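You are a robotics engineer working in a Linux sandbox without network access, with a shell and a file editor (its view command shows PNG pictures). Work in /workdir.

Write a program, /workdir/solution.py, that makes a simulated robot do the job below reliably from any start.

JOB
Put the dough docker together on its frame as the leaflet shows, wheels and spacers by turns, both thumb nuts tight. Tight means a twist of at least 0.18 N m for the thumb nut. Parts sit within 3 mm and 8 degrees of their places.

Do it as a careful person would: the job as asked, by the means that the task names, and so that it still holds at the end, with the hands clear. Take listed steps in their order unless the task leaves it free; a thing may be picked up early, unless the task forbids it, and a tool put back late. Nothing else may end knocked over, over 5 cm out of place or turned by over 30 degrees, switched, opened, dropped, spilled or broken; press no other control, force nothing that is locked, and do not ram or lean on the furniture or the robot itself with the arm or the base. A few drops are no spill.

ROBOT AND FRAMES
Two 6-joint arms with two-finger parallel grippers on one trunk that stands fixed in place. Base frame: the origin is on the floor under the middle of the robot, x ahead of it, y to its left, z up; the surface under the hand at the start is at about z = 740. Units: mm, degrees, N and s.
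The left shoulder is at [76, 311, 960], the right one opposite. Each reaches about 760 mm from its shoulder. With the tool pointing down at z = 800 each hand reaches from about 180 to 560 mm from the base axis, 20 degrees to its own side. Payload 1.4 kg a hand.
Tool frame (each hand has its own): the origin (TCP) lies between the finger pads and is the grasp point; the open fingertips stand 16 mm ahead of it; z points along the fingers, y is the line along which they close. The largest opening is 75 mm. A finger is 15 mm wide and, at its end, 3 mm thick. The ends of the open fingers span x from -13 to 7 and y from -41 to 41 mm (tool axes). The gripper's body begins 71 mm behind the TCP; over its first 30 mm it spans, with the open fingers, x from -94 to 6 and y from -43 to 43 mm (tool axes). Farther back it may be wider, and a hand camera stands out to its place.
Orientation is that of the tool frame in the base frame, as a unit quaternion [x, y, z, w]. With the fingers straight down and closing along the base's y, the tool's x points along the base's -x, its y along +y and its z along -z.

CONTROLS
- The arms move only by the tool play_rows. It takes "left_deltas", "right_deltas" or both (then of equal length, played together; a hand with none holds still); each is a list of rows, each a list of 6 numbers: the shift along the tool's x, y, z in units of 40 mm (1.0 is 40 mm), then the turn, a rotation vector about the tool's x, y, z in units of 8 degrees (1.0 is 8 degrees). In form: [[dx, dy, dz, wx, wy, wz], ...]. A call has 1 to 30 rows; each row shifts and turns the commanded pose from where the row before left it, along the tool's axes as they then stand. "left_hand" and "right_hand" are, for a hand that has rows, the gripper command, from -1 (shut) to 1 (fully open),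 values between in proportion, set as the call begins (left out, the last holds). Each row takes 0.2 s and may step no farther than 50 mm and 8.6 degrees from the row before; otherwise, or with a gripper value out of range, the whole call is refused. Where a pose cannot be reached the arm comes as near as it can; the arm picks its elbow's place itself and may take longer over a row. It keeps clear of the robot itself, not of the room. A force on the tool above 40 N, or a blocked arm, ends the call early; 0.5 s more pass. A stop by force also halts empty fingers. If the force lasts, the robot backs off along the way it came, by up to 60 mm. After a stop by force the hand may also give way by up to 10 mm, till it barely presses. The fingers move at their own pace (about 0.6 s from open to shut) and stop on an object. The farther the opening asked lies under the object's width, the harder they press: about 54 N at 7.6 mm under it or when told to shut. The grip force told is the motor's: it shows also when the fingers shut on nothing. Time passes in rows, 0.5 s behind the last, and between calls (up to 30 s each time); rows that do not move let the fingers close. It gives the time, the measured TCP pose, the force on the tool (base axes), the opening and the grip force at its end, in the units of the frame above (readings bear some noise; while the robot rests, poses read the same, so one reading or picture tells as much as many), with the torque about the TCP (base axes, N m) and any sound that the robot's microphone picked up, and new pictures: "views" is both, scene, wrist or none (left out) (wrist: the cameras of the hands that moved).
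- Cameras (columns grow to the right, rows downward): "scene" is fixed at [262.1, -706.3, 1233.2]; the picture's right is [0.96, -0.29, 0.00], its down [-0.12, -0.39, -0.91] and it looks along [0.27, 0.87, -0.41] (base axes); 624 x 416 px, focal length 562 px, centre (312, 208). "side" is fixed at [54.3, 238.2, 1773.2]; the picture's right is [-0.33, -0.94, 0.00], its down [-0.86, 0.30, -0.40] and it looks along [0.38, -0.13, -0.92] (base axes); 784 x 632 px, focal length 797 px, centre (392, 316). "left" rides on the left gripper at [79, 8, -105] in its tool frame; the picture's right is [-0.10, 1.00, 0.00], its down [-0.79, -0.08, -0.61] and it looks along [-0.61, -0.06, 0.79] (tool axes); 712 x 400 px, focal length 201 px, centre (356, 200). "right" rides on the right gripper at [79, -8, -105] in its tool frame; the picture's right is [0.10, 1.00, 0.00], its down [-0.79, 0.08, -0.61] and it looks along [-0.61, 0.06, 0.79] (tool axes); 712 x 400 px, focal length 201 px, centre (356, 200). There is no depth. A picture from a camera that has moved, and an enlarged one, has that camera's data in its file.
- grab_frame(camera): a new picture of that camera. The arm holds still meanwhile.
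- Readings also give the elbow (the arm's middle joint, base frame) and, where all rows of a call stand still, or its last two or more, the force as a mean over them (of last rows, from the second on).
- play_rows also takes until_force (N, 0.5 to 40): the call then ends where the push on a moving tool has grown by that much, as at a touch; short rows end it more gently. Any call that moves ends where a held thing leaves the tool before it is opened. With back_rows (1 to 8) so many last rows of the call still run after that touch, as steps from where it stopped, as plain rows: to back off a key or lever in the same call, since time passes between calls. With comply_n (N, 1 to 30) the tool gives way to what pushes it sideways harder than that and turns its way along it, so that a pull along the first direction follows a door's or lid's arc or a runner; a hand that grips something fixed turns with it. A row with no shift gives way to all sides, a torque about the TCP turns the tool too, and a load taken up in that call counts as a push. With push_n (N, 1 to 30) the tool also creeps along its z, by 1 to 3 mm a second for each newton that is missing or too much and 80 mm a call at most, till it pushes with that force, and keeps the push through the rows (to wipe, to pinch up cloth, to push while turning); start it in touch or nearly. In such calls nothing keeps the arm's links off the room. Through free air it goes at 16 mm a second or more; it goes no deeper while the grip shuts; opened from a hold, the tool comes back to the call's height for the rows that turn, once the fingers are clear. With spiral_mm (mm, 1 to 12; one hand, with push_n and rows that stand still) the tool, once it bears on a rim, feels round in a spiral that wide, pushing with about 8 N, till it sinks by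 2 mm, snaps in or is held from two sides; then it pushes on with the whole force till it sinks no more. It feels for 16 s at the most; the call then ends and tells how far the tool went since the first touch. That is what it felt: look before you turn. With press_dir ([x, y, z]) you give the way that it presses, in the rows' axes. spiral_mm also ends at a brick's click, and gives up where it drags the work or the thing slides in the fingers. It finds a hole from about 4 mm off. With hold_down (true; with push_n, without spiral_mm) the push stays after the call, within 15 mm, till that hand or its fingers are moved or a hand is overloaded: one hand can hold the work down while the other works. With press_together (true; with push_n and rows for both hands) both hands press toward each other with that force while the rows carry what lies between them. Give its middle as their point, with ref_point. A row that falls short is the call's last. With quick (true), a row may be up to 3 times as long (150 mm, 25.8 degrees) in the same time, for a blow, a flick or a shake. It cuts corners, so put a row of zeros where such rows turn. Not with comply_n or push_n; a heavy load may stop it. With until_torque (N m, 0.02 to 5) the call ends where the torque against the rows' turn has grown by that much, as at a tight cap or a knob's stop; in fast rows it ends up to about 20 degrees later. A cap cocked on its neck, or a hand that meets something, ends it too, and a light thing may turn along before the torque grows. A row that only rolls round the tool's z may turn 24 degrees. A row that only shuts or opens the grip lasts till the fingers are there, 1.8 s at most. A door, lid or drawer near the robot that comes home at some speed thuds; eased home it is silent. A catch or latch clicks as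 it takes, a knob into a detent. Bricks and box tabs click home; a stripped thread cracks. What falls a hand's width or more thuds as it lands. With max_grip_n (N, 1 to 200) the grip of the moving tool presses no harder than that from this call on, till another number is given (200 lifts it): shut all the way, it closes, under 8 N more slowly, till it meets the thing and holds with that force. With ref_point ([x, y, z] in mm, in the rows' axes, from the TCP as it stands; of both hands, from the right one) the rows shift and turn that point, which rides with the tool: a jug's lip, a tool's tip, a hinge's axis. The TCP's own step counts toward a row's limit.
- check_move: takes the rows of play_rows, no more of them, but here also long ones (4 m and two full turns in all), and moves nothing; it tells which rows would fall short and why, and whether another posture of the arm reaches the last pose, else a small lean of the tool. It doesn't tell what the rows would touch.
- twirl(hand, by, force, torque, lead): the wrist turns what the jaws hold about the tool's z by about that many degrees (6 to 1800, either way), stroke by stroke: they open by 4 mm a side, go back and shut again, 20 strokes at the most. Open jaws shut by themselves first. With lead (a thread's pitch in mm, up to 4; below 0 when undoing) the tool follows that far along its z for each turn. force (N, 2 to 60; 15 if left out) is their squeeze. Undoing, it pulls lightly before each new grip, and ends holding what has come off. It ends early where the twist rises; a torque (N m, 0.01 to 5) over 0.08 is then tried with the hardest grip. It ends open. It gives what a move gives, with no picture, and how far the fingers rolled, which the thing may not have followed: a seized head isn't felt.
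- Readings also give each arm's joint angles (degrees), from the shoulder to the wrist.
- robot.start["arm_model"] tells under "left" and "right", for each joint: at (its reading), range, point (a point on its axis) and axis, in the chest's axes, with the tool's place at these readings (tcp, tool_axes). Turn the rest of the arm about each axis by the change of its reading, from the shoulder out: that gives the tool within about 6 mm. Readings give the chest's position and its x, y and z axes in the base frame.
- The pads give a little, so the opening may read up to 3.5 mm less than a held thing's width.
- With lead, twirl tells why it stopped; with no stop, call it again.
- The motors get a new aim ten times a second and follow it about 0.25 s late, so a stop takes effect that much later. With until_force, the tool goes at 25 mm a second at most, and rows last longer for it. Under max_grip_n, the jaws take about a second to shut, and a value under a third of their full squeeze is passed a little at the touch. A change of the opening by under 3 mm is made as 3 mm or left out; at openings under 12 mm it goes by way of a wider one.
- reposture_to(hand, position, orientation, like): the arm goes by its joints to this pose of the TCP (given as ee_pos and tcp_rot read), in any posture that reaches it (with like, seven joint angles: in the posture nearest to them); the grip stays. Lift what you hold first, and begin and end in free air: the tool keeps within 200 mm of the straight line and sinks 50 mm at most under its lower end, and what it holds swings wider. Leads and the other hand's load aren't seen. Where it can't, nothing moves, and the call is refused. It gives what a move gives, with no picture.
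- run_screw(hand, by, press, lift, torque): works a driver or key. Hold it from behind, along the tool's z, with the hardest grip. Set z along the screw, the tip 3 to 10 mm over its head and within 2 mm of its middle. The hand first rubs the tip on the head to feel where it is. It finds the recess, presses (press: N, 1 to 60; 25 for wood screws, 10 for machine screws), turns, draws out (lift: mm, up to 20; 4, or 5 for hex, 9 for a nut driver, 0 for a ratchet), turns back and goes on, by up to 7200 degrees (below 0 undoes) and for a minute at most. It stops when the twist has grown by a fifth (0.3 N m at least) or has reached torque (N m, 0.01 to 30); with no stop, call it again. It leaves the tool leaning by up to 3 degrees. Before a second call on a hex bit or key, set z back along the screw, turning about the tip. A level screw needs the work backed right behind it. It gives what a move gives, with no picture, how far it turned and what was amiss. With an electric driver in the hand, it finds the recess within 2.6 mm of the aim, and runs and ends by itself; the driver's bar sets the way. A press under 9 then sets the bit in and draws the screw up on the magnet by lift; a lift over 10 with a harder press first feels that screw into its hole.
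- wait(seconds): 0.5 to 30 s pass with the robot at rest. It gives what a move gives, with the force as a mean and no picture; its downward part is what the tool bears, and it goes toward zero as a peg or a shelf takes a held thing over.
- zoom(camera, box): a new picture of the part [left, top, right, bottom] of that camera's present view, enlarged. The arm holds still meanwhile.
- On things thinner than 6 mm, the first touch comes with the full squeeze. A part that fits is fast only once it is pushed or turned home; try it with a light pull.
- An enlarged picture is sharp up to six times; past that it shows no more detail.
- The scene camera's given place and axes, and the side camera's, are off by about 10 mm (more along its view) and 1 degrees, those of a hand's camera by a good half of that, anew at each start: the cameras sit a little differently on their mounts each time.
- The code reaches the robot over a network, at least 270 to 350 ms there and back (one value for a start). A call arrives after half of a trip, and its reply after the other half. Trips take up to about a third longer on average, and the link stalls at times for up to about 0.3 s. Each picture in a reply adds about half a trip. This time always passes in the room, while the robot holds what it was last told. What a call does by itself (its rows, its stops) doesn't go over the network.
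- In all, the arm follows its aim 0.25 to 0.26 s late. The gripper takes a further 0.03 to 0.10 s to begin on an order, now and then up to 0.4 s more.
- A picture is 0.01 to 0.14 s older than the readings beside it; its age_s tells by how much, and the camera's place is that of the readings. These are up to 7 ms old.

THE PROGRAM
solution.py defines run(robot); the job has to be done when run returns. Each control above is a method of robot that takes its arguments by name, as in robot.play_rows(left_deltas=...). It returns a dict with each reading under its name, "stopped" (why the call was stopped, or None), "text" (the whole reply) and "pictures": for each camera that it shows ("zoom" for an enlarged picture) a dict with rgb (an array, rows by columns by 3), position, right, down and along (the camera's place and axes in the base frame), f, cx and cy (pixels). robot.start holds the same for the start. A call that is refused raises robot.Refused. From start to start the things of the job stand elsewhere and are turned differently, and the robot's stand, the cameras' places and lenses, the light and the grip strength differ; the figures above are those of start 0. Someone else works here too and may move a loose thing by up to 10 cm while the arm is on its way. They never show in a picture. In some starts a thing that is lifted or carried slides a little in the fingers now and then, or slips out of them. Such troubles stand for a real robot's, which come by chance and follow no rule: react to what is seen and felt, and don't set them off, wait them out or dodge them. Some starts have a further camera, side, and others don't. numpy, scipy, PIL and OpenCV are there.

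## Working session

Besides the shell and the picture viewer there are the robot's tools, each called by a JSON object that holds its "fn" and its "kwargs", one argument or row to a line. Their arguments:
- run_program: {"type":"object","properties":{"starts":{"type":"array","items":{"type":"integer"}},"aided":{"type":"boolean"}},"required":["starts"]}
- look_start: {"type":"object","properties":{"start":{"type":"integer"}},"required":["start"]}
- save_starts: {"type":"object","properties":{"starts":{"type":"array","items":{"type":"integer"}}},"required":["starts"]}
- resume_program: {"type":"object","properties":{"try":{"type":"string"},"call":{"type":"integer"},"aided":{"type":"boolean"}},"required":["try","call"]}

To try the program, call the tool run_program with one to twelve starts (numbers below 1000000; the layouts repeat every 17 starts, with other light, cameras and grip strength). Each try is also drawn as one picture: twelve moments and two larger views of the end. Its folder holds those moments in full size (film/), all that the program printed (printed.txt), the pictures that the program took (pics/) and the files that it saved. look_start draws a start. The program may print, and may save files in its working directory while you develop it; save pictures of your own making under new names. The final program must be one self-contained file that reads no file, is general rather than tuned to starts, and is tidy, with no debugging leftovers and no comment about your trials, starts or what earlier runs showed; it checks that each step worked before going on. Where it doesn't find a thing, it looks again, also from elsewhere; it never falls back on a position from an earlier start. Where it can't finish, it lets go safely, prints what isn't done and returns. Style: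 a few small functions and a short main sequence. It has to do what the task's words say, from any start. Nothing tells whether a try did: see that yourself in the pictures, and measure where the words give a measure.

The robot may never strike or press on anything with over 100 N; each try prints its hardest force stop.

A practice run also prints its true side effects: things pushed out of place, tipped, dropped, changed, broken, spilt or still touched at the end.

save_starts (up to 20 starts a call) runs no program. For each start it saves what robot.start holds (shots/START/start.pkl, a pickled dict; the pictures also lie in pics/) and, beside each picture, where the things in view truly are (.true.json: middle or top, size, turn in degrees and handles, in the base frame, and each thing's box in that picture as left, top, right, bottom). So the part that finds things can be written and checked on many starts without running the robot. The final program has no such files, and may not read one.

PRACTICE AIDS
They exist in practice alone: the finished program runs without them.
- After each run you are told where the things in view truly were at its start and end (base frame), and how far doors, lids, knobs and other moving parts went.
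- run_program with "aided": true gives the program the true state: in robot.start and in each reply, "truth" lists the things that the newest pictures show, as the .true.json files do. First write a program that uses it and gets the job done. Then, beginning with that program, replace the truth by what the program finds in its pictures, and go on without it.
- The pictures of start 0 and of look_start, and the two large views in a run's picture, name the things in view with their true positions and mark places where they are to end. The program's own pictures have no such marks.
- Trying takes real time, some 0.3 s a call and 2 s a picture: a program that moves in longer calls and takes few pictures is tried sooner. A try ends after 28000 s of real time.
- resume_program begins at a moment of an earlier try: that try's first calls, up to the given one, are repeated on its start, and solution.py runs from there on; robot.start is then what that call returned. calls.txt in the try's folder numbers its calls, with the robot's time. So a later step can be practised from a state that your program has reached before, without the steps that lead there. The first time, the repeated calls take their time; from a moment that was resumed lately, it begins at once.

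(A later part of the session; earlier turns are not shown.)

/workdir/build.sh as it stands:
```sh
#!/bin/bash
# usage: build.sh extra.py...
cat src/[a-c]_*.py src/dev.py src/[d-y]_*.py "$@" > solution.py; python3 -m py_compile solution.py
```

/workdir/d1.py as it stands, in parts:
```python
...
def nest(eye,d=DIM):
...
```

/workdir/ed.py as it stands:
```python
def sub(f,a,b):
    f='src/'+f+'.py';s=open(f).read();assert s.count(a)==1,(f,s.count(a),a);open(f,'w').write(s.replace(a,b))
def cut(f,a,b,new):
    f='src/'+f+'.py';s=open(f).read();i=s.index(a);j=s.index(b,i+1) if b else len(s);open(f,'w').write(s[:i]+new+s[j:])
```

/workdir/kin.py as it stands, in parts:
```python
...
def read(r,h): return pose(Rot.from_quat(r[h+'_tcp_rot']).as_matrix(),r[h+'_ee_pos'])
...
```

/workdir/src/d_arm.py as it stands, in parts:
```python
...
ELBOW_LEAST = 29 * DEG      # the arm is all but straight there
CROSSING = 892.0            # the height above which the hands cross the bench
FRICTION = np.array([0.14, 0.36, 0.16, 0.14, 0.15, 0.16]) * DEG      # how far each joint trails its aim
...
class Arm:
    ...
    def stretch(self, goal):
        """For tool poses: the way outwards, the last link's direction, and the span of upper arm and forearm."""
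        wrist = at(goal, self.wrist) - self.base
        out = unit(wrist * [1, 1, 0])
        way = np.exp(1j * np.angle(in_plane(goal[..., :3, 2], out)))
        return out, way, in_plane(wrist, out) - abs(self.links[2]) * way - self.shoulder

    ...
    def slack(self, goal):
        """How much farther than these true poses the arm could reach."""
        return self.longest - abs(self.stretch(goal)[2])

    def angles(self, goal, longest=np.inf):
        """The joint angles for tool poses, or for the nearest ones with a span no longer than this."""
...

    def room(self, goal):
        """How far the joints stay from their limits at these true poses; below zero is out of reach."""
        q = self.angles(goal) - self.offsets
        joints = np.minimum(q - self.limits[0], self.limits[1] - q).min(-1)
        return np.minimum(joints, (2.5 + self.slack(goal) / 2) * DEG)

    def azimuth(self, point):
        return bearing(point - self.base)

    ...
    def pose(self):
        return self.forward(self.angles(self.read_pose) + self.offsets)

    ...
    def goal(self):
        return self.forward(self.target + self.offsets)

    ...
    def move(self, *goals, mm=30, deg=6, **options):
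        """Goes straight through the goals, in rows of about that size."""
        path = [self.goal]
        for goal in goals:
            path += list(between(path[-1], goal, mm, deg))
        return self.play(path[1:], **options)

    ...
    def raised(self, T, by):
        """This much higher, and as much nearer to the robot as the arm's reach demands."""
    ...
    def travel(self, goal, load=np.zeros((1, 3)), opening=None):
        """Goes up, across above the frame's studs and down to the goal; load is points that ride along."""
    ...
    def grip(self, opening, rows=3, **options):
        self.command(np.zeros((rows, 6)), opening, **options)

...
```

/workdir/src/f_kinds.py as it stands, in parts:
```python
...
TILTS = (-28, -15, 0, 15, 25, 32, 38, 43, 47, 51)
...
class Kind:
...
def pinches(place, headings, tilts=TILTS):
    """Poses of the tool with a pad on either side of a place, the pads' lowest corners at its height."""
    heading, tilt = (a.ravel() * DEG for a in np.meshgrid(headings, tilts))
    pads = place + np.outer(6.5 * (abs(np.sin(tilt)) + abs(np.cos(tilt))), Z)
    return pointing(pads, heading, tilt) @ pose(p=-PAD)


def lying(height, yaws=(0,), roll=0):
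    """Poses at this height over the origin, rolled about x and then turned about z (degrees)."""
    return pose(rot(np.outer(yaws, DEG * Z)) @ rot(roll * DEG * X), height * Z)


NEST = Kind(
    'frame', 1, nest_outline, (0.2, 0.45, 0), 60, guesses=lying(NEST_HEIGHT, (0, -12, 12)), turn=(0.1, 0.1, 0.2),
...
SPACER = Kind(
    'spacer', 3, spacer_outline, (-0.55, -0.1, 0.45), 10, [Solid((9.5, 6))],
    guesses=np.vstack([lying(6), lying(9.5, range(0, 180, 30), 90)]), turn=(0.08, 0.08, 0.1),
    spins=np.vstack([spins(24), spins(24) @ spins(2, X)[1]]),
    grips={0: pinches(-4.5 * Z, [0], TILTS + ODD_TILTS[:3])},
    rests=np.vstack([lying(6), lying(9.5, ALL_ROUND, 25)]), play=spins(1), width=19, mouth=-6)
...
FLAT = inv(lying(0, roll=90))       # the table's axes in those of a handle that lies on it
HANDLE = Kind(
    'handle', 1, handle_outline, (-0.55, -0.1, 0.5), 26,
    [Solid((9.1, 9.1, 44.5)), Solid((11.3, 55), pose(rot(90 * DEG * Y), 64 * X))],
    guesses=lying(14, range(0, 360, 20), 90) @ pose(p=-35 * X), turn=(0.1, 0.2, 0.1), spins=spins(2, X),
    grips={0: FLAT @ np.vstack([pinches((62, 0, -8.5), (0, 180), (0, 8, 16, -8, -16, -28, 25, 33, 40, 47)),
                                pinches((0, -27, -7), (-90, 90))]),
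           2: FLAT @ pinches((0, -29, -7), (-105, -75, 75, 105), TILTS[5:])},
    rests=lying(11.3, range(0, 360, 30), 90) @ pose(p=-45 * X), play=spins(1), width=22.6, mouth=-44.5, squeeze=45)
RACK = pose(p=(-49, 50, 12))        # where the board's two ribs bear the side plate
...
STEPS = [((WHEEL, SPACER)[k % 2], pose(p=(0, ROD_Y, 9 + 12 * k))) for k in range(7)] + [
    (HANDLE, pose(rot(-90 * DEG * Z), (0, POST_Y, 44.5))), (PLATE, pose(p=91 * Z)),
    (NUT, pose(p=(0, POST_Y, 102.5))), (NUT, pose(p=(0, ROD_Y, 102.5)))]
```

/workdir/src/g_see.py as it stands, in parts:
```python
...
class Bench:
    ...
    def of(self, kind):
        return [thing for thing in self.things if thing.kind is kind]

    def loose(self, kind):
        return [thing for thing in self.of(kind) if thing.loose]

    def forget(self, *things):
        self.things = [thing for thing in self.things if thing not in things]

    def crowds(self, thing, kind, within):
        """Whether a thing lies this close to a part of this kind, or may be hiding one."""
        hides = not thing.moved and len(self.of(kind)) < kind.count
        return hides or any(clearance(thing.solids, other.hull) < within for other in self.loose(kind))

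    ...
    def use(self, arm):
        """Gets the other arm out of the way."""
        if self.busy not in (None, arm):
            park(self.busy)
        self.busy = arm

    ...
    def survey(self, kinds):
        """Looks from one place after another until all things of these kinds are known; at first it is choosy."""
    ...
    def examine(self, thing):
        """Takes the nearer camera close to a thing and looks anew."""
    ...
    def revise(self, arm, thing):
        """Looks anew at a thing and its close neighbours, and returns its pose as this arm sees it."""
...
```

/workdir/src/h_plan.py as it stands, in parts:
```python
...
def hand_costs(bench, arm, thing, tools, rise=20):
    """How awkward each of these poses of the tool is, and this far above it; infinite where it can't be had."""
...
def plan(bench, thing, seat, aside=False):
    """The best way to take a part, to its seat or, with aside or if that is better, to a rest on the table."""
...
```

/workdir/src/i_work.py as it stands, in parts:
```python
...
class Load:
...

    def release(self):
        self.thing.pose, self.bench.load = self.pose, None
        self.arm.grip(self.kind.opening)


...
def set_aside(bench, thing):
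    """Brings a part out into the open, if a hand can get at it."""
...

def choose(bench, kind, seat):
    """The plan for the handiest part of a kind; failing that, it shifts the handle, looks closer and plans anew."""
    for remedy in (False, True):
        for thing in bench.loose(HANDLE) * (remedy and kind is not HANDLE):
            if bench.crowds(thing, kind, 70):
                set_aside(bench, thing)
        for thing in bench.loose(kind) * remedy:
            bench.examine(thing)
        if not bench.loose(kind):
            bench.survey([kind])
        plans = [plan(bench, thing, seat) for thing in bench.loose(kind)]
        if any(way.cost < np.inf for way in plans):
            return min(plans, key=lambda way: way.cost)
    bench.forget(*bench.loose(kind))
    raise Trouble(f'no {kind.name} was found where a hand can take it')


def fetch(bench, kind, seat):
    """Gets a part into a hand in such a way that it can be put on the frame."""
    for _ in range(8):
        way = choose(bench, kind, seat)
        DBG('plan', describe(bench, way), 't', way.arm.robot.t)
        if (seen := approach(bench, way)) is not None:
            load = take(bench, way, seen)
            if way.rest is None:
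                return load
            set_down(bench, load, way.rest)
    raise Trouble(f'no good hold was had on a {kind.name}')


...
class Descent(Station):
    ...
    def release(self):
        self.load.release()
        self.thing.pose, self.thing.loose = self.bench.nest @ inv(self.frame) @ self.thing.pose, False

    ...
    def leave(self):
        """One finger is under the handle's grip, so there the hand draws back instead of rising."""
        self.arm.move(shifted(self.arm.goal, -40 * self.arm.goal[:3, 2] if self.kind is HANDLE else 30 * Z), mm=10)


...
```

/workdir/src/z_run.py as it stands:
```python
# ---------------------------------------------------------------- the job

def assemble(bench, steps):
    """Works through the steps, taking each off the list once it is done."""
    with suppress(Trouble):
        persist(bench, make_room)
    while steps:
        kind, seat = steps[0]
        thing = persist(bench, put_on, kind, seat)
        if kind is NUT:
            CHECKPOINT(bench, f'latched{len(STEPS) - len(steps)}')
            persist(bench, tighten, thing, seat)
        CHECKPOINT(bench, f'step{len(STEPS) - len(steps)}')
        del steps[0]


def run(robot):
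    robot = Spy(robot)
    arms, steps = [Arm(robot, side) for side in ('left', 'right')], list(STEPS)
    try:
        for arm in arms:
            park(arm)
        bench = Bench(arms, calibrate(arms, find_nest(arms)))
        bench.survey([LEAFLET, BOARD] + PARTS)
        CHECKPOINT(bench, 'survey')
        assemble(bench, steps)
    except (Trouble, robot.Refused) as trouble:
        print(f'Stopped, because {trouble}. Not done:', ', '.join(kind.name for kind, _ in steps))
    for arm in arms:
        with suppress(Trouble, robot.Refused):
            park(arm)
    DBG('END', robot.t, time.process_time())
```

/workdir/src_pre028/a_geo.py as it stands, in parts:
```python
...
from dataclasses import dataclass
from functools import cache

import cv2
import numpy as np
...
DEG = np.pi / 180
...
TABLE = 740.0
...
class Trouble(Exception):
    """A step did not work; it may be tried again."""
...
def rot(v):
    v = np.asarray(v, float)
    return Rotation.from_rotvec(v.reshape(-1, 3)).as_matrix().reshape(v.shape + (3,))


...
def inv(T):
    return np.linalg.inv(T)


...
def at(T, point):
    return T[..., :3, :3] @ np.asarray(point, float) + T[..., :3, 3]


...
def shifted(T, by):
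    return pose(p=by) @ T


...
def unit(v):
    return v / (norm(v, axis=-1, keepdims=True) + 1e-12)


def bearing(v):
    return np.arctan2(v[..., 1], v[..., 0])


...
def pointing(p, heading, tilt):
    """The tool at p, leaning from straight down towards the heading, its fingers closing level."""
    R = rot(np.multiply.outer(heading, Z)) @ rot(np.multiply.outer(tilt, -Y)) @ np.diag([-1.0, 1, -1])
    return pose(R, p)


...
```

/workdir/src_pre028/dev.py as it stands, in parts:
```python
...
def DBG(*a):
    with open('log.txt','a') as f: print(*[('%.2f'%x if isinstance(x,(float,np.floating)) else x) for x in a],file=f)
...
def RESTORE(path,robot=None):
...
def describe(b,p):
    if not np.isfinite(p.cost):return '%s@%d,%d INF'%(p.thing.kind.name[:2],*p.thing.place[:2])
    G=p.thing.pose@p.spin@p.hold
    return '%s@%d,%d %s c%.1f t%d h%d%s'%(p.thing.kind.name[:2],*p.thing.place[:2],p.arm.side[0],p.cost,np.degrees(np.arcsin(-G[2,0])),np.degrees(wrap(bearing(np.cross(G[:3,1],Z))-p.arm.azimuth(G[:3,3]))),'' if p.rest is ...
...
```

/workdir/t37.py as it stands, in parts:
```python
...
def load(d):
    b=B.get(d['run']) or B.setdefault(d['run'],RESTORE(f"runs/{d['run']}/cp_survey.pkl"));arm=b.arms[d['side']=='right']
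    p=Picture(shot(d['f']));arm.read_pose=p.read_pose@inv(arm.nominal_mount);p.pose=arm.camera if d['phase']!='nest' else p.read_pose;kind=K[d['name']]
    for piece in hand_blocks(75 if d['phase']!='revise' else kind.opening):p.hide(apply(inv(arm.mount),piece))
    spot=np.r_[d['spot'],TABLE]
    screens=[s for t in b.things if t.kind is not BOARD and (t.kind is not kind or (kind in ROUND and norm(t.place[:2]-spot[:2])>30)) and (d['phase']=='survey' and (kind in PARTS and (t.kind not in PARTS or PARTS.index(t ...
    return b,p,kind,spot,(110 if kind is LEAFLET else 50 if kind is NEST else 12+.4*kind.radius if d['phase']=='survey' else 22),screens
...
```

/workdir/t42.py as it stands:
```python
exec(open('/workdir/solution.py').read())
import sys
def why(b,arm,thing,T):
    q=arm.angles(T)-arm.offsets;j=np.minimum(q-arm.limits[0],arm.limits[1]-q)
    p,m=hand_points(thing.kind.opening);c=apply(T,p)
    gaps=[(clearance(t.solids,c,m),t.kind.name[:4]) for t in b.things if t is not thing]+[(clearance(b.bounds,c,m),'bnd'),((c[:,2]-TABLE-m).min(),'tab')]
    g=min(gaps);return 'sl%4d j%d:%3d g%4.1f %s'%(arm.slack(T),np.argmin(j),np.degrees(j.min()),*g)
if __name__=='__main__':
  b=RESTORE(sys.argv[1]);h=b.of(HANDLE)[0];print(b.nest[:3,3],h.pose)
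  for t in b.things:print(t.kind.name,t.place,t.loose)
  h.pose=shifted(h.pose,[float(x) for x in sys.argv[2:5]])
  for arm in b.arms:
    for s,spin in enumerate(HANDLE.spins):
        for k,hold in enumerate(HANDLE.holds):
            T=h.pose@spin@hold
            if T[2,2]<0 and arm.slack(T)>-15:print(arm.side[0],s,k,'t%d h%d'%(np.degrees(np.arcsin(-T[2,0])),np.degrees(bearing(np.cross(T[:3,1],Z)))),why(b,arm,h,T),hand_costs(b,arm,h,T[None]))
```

```bash
cd /workdir && cp -r src src_029 && cat > e1.py <<'E'
from ed import *
cut('d_arm',"    def room(self, goal):","    def azimuth(",'''    def room(self, goal):
        """How far the joints stay from their limits, and the wrist from the table; below zero is out of reach."""
        q = self.angles(goal) - self.offsets
        joints = np.minimum(q - self.limits[0], self.limits[1] - q).min(-1)
        height = (self.shoulder + self.stretch(goal)[2]).real - TABLE - WRIST_RADIUS
        return np.minimum(joints, np.minimum(5 + self.slack(goal), height) / 2 * DEG)

''')
sub('d_arm',"CROSSING = 892.0 ","WRIST_RADIUS = 46.0\nCROSSING = 892.0 ")
sub('f_kinds','''NEST = Kind(''','''def across_grip(place, rolls, tilts):
    """Pinches of a lying handle's grip in the handle's own axes, rolled about the grip by these angles."""
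    return np.vstack([inv(lying(0, roll=90 + roll)) @ pinches(place, (0, 180), tilts) for roll in rolls])


NEST = Kind(''')
cut('f_kinds',"    grips={0: FLAT @","    rests=lying(11.3",'''    grips={0: np.vstack([across_grip((62, 0, -8.5), [0], (0, 8, 16, -8, -16, -28, 25, 33, 40, 47)),
                         across_grip((62, 0, -7.5), (-8, 8), (0, 8, 16, -8, -16)),
                         FLAT @ pinches((0, -27, -7), (-90, 90))]),
           2: FLAT @ pinches((0, -29, -7), (-105, -75, 75, 105), TILTS[5:]),
           3: across_grip((85, 0, -4.5), (-30, 30), (18, 30, -18))},
''')
sub('i_work','''    def release(self):
        self.thing.pose, self.bench.load = self.pose, None
        self.arm.grip(self.kind.opening)''','''    def release(self, wider=0):
        self.thing.pose, self.bench.load = self.pose, None
        self.arm.grip(self.kind.opening + wider)''')
sub('i_work',"""        self.load.release()
        self.thing.pose, self.thing.loose""","""        self.load.release(16 * (self.kind is HANDLE))
        self.thing.pose, self.thing.loose""")
sub('i_work',"-40 * self.arm.goal[:3, 2]","-48 * self.arm.goal[:3, 2]")
cut('i_work',"def choose(bench","def fetch(",'''def uncover(bench, kind):
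    """Shifts the handle if it may be in the way of parts of this kind, and takes a closer look at them."""
    for thing in bench.loose(HANDLE) * (kind is not HANDLE):
        if bench.crowds(thing, kind, 70):
            set_aside(bench, thing)
    for thing in bench.loose(kind):
        bench.examine(thing)


def raking(thing, arm, tilt, side):
    """The way of a hand, turned on its side, that draws a part towards the robot with its lower fingertip."""
    out = unit((thing.place - arm.base) * [1, 1, 0])
    edge = max(thing.hull, key=lambda point: point @ (out + 2 * Z))
    hook = pointing(edge + 8 * out - 6 * Z, bearing(out), tilt * DEG) @ pose(rot(side * 90 * DEG * Z))
    return shifted(hook @ pose(p=(1.5, -side * (thing.kind.opening / 2 + 3), -13.5)), np.outer([0, -25, -50], out))


def rake(bench, kind):
    """Draws a part of this kind nearer, if a finger can get behind one."""
    ways = [way for way in product(bench.loose(kind), bench.arms, (50, 55, 60, 64), (-1, 1))]
    costs = [hand_costs(bench, way[1], way[0], raking(*way)).sum() for way in ways]
    DBG('rake', costs)
    if min(costs, default=np.inf) < np.inf:
        thing, arm, *_ = way = ways[np.argmin(costs)]
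        bench.use(arm)
        arm.travel(arm.raised(raking(*way)[0], 35), opening=kind.opening)
        thing.pose = bench.revise(arm, thing)
        start, _, end = raking(*way)
        arm.move(shifted(start, 14 * Z), mm=6)
        arm.move(start, end, mm=4, free=False)
        DBG('  raked', arm.miss, arm.reply[arm.side + '_ft_force'])
        arm.move(shifted(end, 35 * Z), mm=10)
        thing.pose = shifted(thing.pose, 0.8 * (end - start)[:3, 3])
        bench.revise(arm, thing)


def choose(bench, kind, seat):
    """The plan for the handiest part of a kind; while there is none, it tries one remedy after another."""
    for remedy in (uncover, rake, rake, None):
        if not bench.loose(kind):
            bench.survey([kind])
        plans = [plan(bench, thing, seat) for thing in bench.loose(kind)]
        if any(way.cost < np.inf for way in plans):
            return min(plans, key=lambda way: way.cost)
        if remedy:
            remedy(bench, kind)
    bench.forget(*bench.loose(kind))
    raise Trouble(f'no {kind.name} was found where a hand can take it')


''')
sub('i_work',"[way for way in product(bench.loose(kind), bench.arms, (50, 55, 60, 64), (-1, 1))]","list(product(bench.loose(kind), bench.arms, (50, 55, 60, 64), (-1, 1)))")
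sub('a_geo',"from functools import cache\n","from functools import cache\nfrom itertools import product\n")
E
python3 e1.py && ./build.sh src/z_run.py && python3 lint.py && cat > t47.py <<'E'
exec(open('/workdir/t42.py').read().split("if __name__")[0])
b=RESTORE('runs/012_start9/cp_survey.pkl');h=b.of(HANDLE)[0];L=b.arms[0]
print(describe(b,plan(b,h,dict(STEPS)[HANDLE])))
s=b.of(SPACER)[0];print(s.place)
for tilt in (50,55,60,64):
  for side in(-1,1):
    P=raking(s,L,tilt,side);print(tilt,side,[why(b,L,s,T) for T in P],hand_costs(b,L,s,P))
    print('   tips',[at(P[0],(-1.5,k*17,13.5)).round() for k in(-1,1)])
out=unit((s.place-L.base)*[1,1,0]);T=s.pose
for d in(0,20,30,40,50,70,90):
    s.pose=shifted(T,-d*out);print(d,describe(b,plan(b,s,STEPS[5][1])))
E
python3 t47.py
```

```text
unknown attrs ['__dict__', '_getframe', 'co_name', 'f_back', 'f_code', 'fromarray', 'fun', 'play_rows', 'process_time', 'x']
unused defs ['PROBE', 'RESTORE', 'dump_state', 'fixed_zoom', 'run']
unused globals ['PROBE', 'RESTORE', 'dump_state', 'fixed_zoom', 'run', 'save']
long lines [501, 503, 520, 521, 543, 548, 557, 559, 1573, 1825]
ha@674,-43 l c16.2 t26 h-66 ->357,9 y59 T89
[751.39 203.05 746.18]
50 -1 ['sl  15 j5: 31 g-18.3 tab', 'sl  39 j5: 31 g-18.3 tab', 'sl  64 j5: 31 g-18.3 tab'] [inf inf inf]
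   tips [array([769., 201., 746.]), array([747., 204., 720.])]
50 1 ['sl  15 j5: 29 g-18.3 tab', 'sl  39 j5: 30 g-18.3 tab', 'sl  64 j5: 30 g-18.3 tab'] [inf inf inf]
   tips [array([747., 204., 720.]), array([769., 201., 746.])]
55 -1 ['sl  24 j5: 31 g-20.1 tab', 'sl  49 j5: 31 g-20.1 tab', 'sl  73 j5: 31 g-20.1 tab'] [inf inf inf]
   tips [array([769., 201., 746.]), array([749., 203., 719.])]
55 1 ['sl  24 j5: 29 g-20.1 tab', 'sl  49 j5: 29 g-20.1 tab', 'sl  73 j5: 29 g-20.1 tab'] [inf inf inf]
   tips [array([749., 203., 719.]), array([769., 201., 746.])]
60 -1 ['sl  31 j5: 31 g-21.8 tab', 'sl  55 j5: 31 g-21.8 tab', 'sl  79 j5: 31 g-21.8 tab'] [inf inf inf]
   tips [array([769., 201., 746.]), array([752., 203., 717.])]
60 1 ['sl  31 j5: 29 g-21.8 tab', 'sl  55 j5: 29 g-21.8 tab', 'sl  79 j5: 29 g-21.8 tab'] [inf inf inf]
   tips [array([752., 203., 717.]), array([769., 201., 746.])]
64 -1 ['sl  34 j5: 30 g-22.9 tab', 'sl  58 j5: 30 g-22.9 tab', 'sl  82 j5: 30 g-22.9 tab'] [inf inf inf]
   tips [array([769., 201., 746.]), array([754., 203., 716.])]
64 1 ['sl  34 j5: 29 g-22.9 tab', 'sl  58 j5: 29 g-22.9 tab', 'sl  82 j5: 29 g-22.9 tab'] [inf inf inf]
   tips [array([754., 203., 716.]), array([769., 201., 746.])]
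0 sp@751,203 INF
20 sp@731,205 INF
30 sp@721,207 l c5.5 t44 h15
40 sp@711,208 l c3.2 t44 h-14
50 sp@701,209 l c2.8 t44 h-14
70 sp@682,212 l c2.6 t44 h-14
90 sp@662,215 INF
```

```bash
cd /workdir && sed -i 's/pose(p=(1.5, -side \* (thing/pose(p=(1.5, side * (thing/' src/i_work.py && ./build.sh src/z_run.py && python3 t47.py; cat > t43.py <<'E'
exec(open('/workdir/solution.py').read())
import sys,glob
for f in sorted(glob.glob(f'runs/{sys.argv[1]}/cp_survey.pkl'))[int(sys.argv[2])::2]:
    b=RESTORE(f);out=[];t0=time.time()
    def rest(p):p.thing.pose=p.rest if not .7<p.rest[2,2]<.99 else pose(p=[*p.rest[:2,3],740-p.thing.kind.mouth]);p.thing.moved=True
    for t in b.loose(HANDLE):
        if b.crowds(t,SPACER,15) or plan(b,t,dict(STEPS)[HANDLE]).rest is not None:
            p=plan(b,t,dict(STEPS)[t.kind],True);out.append('A '+describe(b,p))
            if p.cost<np.inf:rest(p)
    for kind,seat in STEPS:
        if not b.loose(kind):out.append('missing');continue
        for k in range(3):
            p=min((plan(b,t,seat) for t in b.loose(kind)),key=lambda p:p.cost)
            if p.cost>5 or p.rest is not None or kind is HANDLE:out.append(describe(b,p)+(' roll%d'%np.degrees(np.arcsin(p.hold[2,2])) if kind is HANDLE else ''))
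            if p.rest is None:break
            rest(p)
        p.thing.pose=b.nest@seat;p.thing.loose=False
    print(f.split('/')[1],' | '.join(out),'%.0fs'%(time.time()-t0),flush=True)
E
(python3 t43.py '028_*' 0 > o1.txt &  python3 t43.py '028_*' 1 > o2.txt; wait); cat o1.txt o2.txt
```

```text
ha@674,-43 l c16.2 t26 h-66 ->357,9 y59 T89
[751.39 203.05 746.18]
50 -1 ['sl  -3 j2: 18 g 7.7 tab', 'sl  21 j5: 31 g 7.7 tab', 'sl  45 j5: 31 g 1.2 boar'] [ inf 1.1  2.64]
   tips [array([790., 198., 772.]), array([769., 201., 746.])]
50 1 ['sl  -3 j2: 18 g-0.3 leaf', 'sl  21 j5: 29 g 7.7 tab', 'sl  45 j5: 30 g 7.7 tab'] [inf 1.1 0.8]
   tips [array([769., 201., 746.]), array([790., 198., 772.])]
55 -1 ['sl   9 j5: 31 g 7.7 tab', 'sl  34 j5: 31 g 6.4 boar', 'sl  58 j5: 31 g-6.7 boar'] [1.61 0.99  inf]
   tips [array([788., 198., 774.]), array([769., 201., 746.])]
55 1 ['sl   9 j5: 29 g 2.2 leaf', 'sl  34 j5: 29 g 7.7 tab', 'sl  58 j5: 29 g 6.6 boar'] [2.6  0.9  0.83]
   tips [array([769., 201., 746.]), array([788., 198., 774.])]
60 -1 ['sl  19 j5: 30 g 7.7 tab', 'sl  44 j5: 31 g-3.4 boar', 'sl  69 j5: 31 g-6.5 boar'] [1.13  inf  inf]
   tips [array([785., 198., 776.]), array([769., 201., 746.])]
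60 1 ['sl  20 j5: 29 g 4.1 leaf', 'sl  44 j5: 29 g 7.7 tab', 'sl  69 j5: 29 g 5.5 boar'] [1.51 0.81 0.94]
   tips [array([769., 201., 746.]), array([785., 198., 776.])]
64 -1 ['sl  26 j5: 30 g 7.7 tab', 'sl  51 j5: 30 g-7.1 boar', 'sl  75 j5: 30 g-6.3 boar'] [0.99  inf  inf]
   tips [array([783., 199., 777.]), array([769., 201., 746.])]
64 1 ['sl  26 j5: 29 g 2.7 spac', 'sl  51 j5: 29 g 4.2 boar', 'sl  75 j5: 29 g 4.1 boar'] [1.77 1.14 1.14]
   tips [array([769., 201., 746.]), array([783., 199., 777.])]
0 sp@751,203 INF
20 sp@731,205 INF
30 sp@721,207 l c5.5 t44 h15
40 sp@711,208 l c3.2 t44 h-14
50 sp@701,209 l c2.8 t44 h-14
70 sp@682,212 l c2.6 t44 h-14
90 sp@662,215 INF
028_start17 A ha@652,284 l c6.7 t45 h37 ->261,88 y-30 T89 | ha@261,88 l c2.3 t0 h13 roll8 56s
028_start19 A ha@385,59 l c7.4 t27 h37 ->321,16 y29 T89 | ha@321,16 l c3.2 t25 h69 roll0 52s
028_start22 A ha@499,143 l c7.3 t23 h66 ->297,218 y59 T89 | ha@297,218 l c3.2 t25 h66 roll0 50s
028_start27 A ha@561,62 l c6.5 t44 h-5 ->321,10 y29 T89 | ha@321,10 l c2.1 t15 h69 roll7 34s
028_start30 A ha@619,61 l c11.5 t50 h8 ->261,31 y-30 T89 | ha@261,31 l c2.1 t15 h19 roll7 39s
028_start32 A ha@623,6 l c7.6 t35 h33 ->362,-6 y-120 T89 | ha@362,-6 l c3.2 t24 h-67 roll0 63s
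028_start18 A ha@540,382 l c7.9 t21 h65 ->317,18 y59 T89 | ha@317,18 l c3.6 t25 h98 roll0 | th@314,237 l c7.6 t-6 h8 ->340,-102 y180 T89 133s
028_start21 A ha@549,355 l c6.5 t13 h-63 ->297,179 y59 T89 | ha@297,179 l c2.2 t15 h74 roll7 | si@499,323 l c7.8 t50 h84 51s
028_start24 ha@527,318 l c2.7 t15 h10 roll7 18s
028_start28 ha@562,420 l c4.1 t17 h-106 roll0 16s
028_start31 A ha@444,64 r c6.1 t40 h-50 ->295,-66 y0 T89 | ha@295,-66 l c2.1 t15 h51 roll7 36s
028_start33 A ha@599,-13 l c7.7 t-17 h120 ->255,5 y0 T89 | sp@724,-40 INF | ha@255,5 l c2.1 t15 h49 roll7 45s
```

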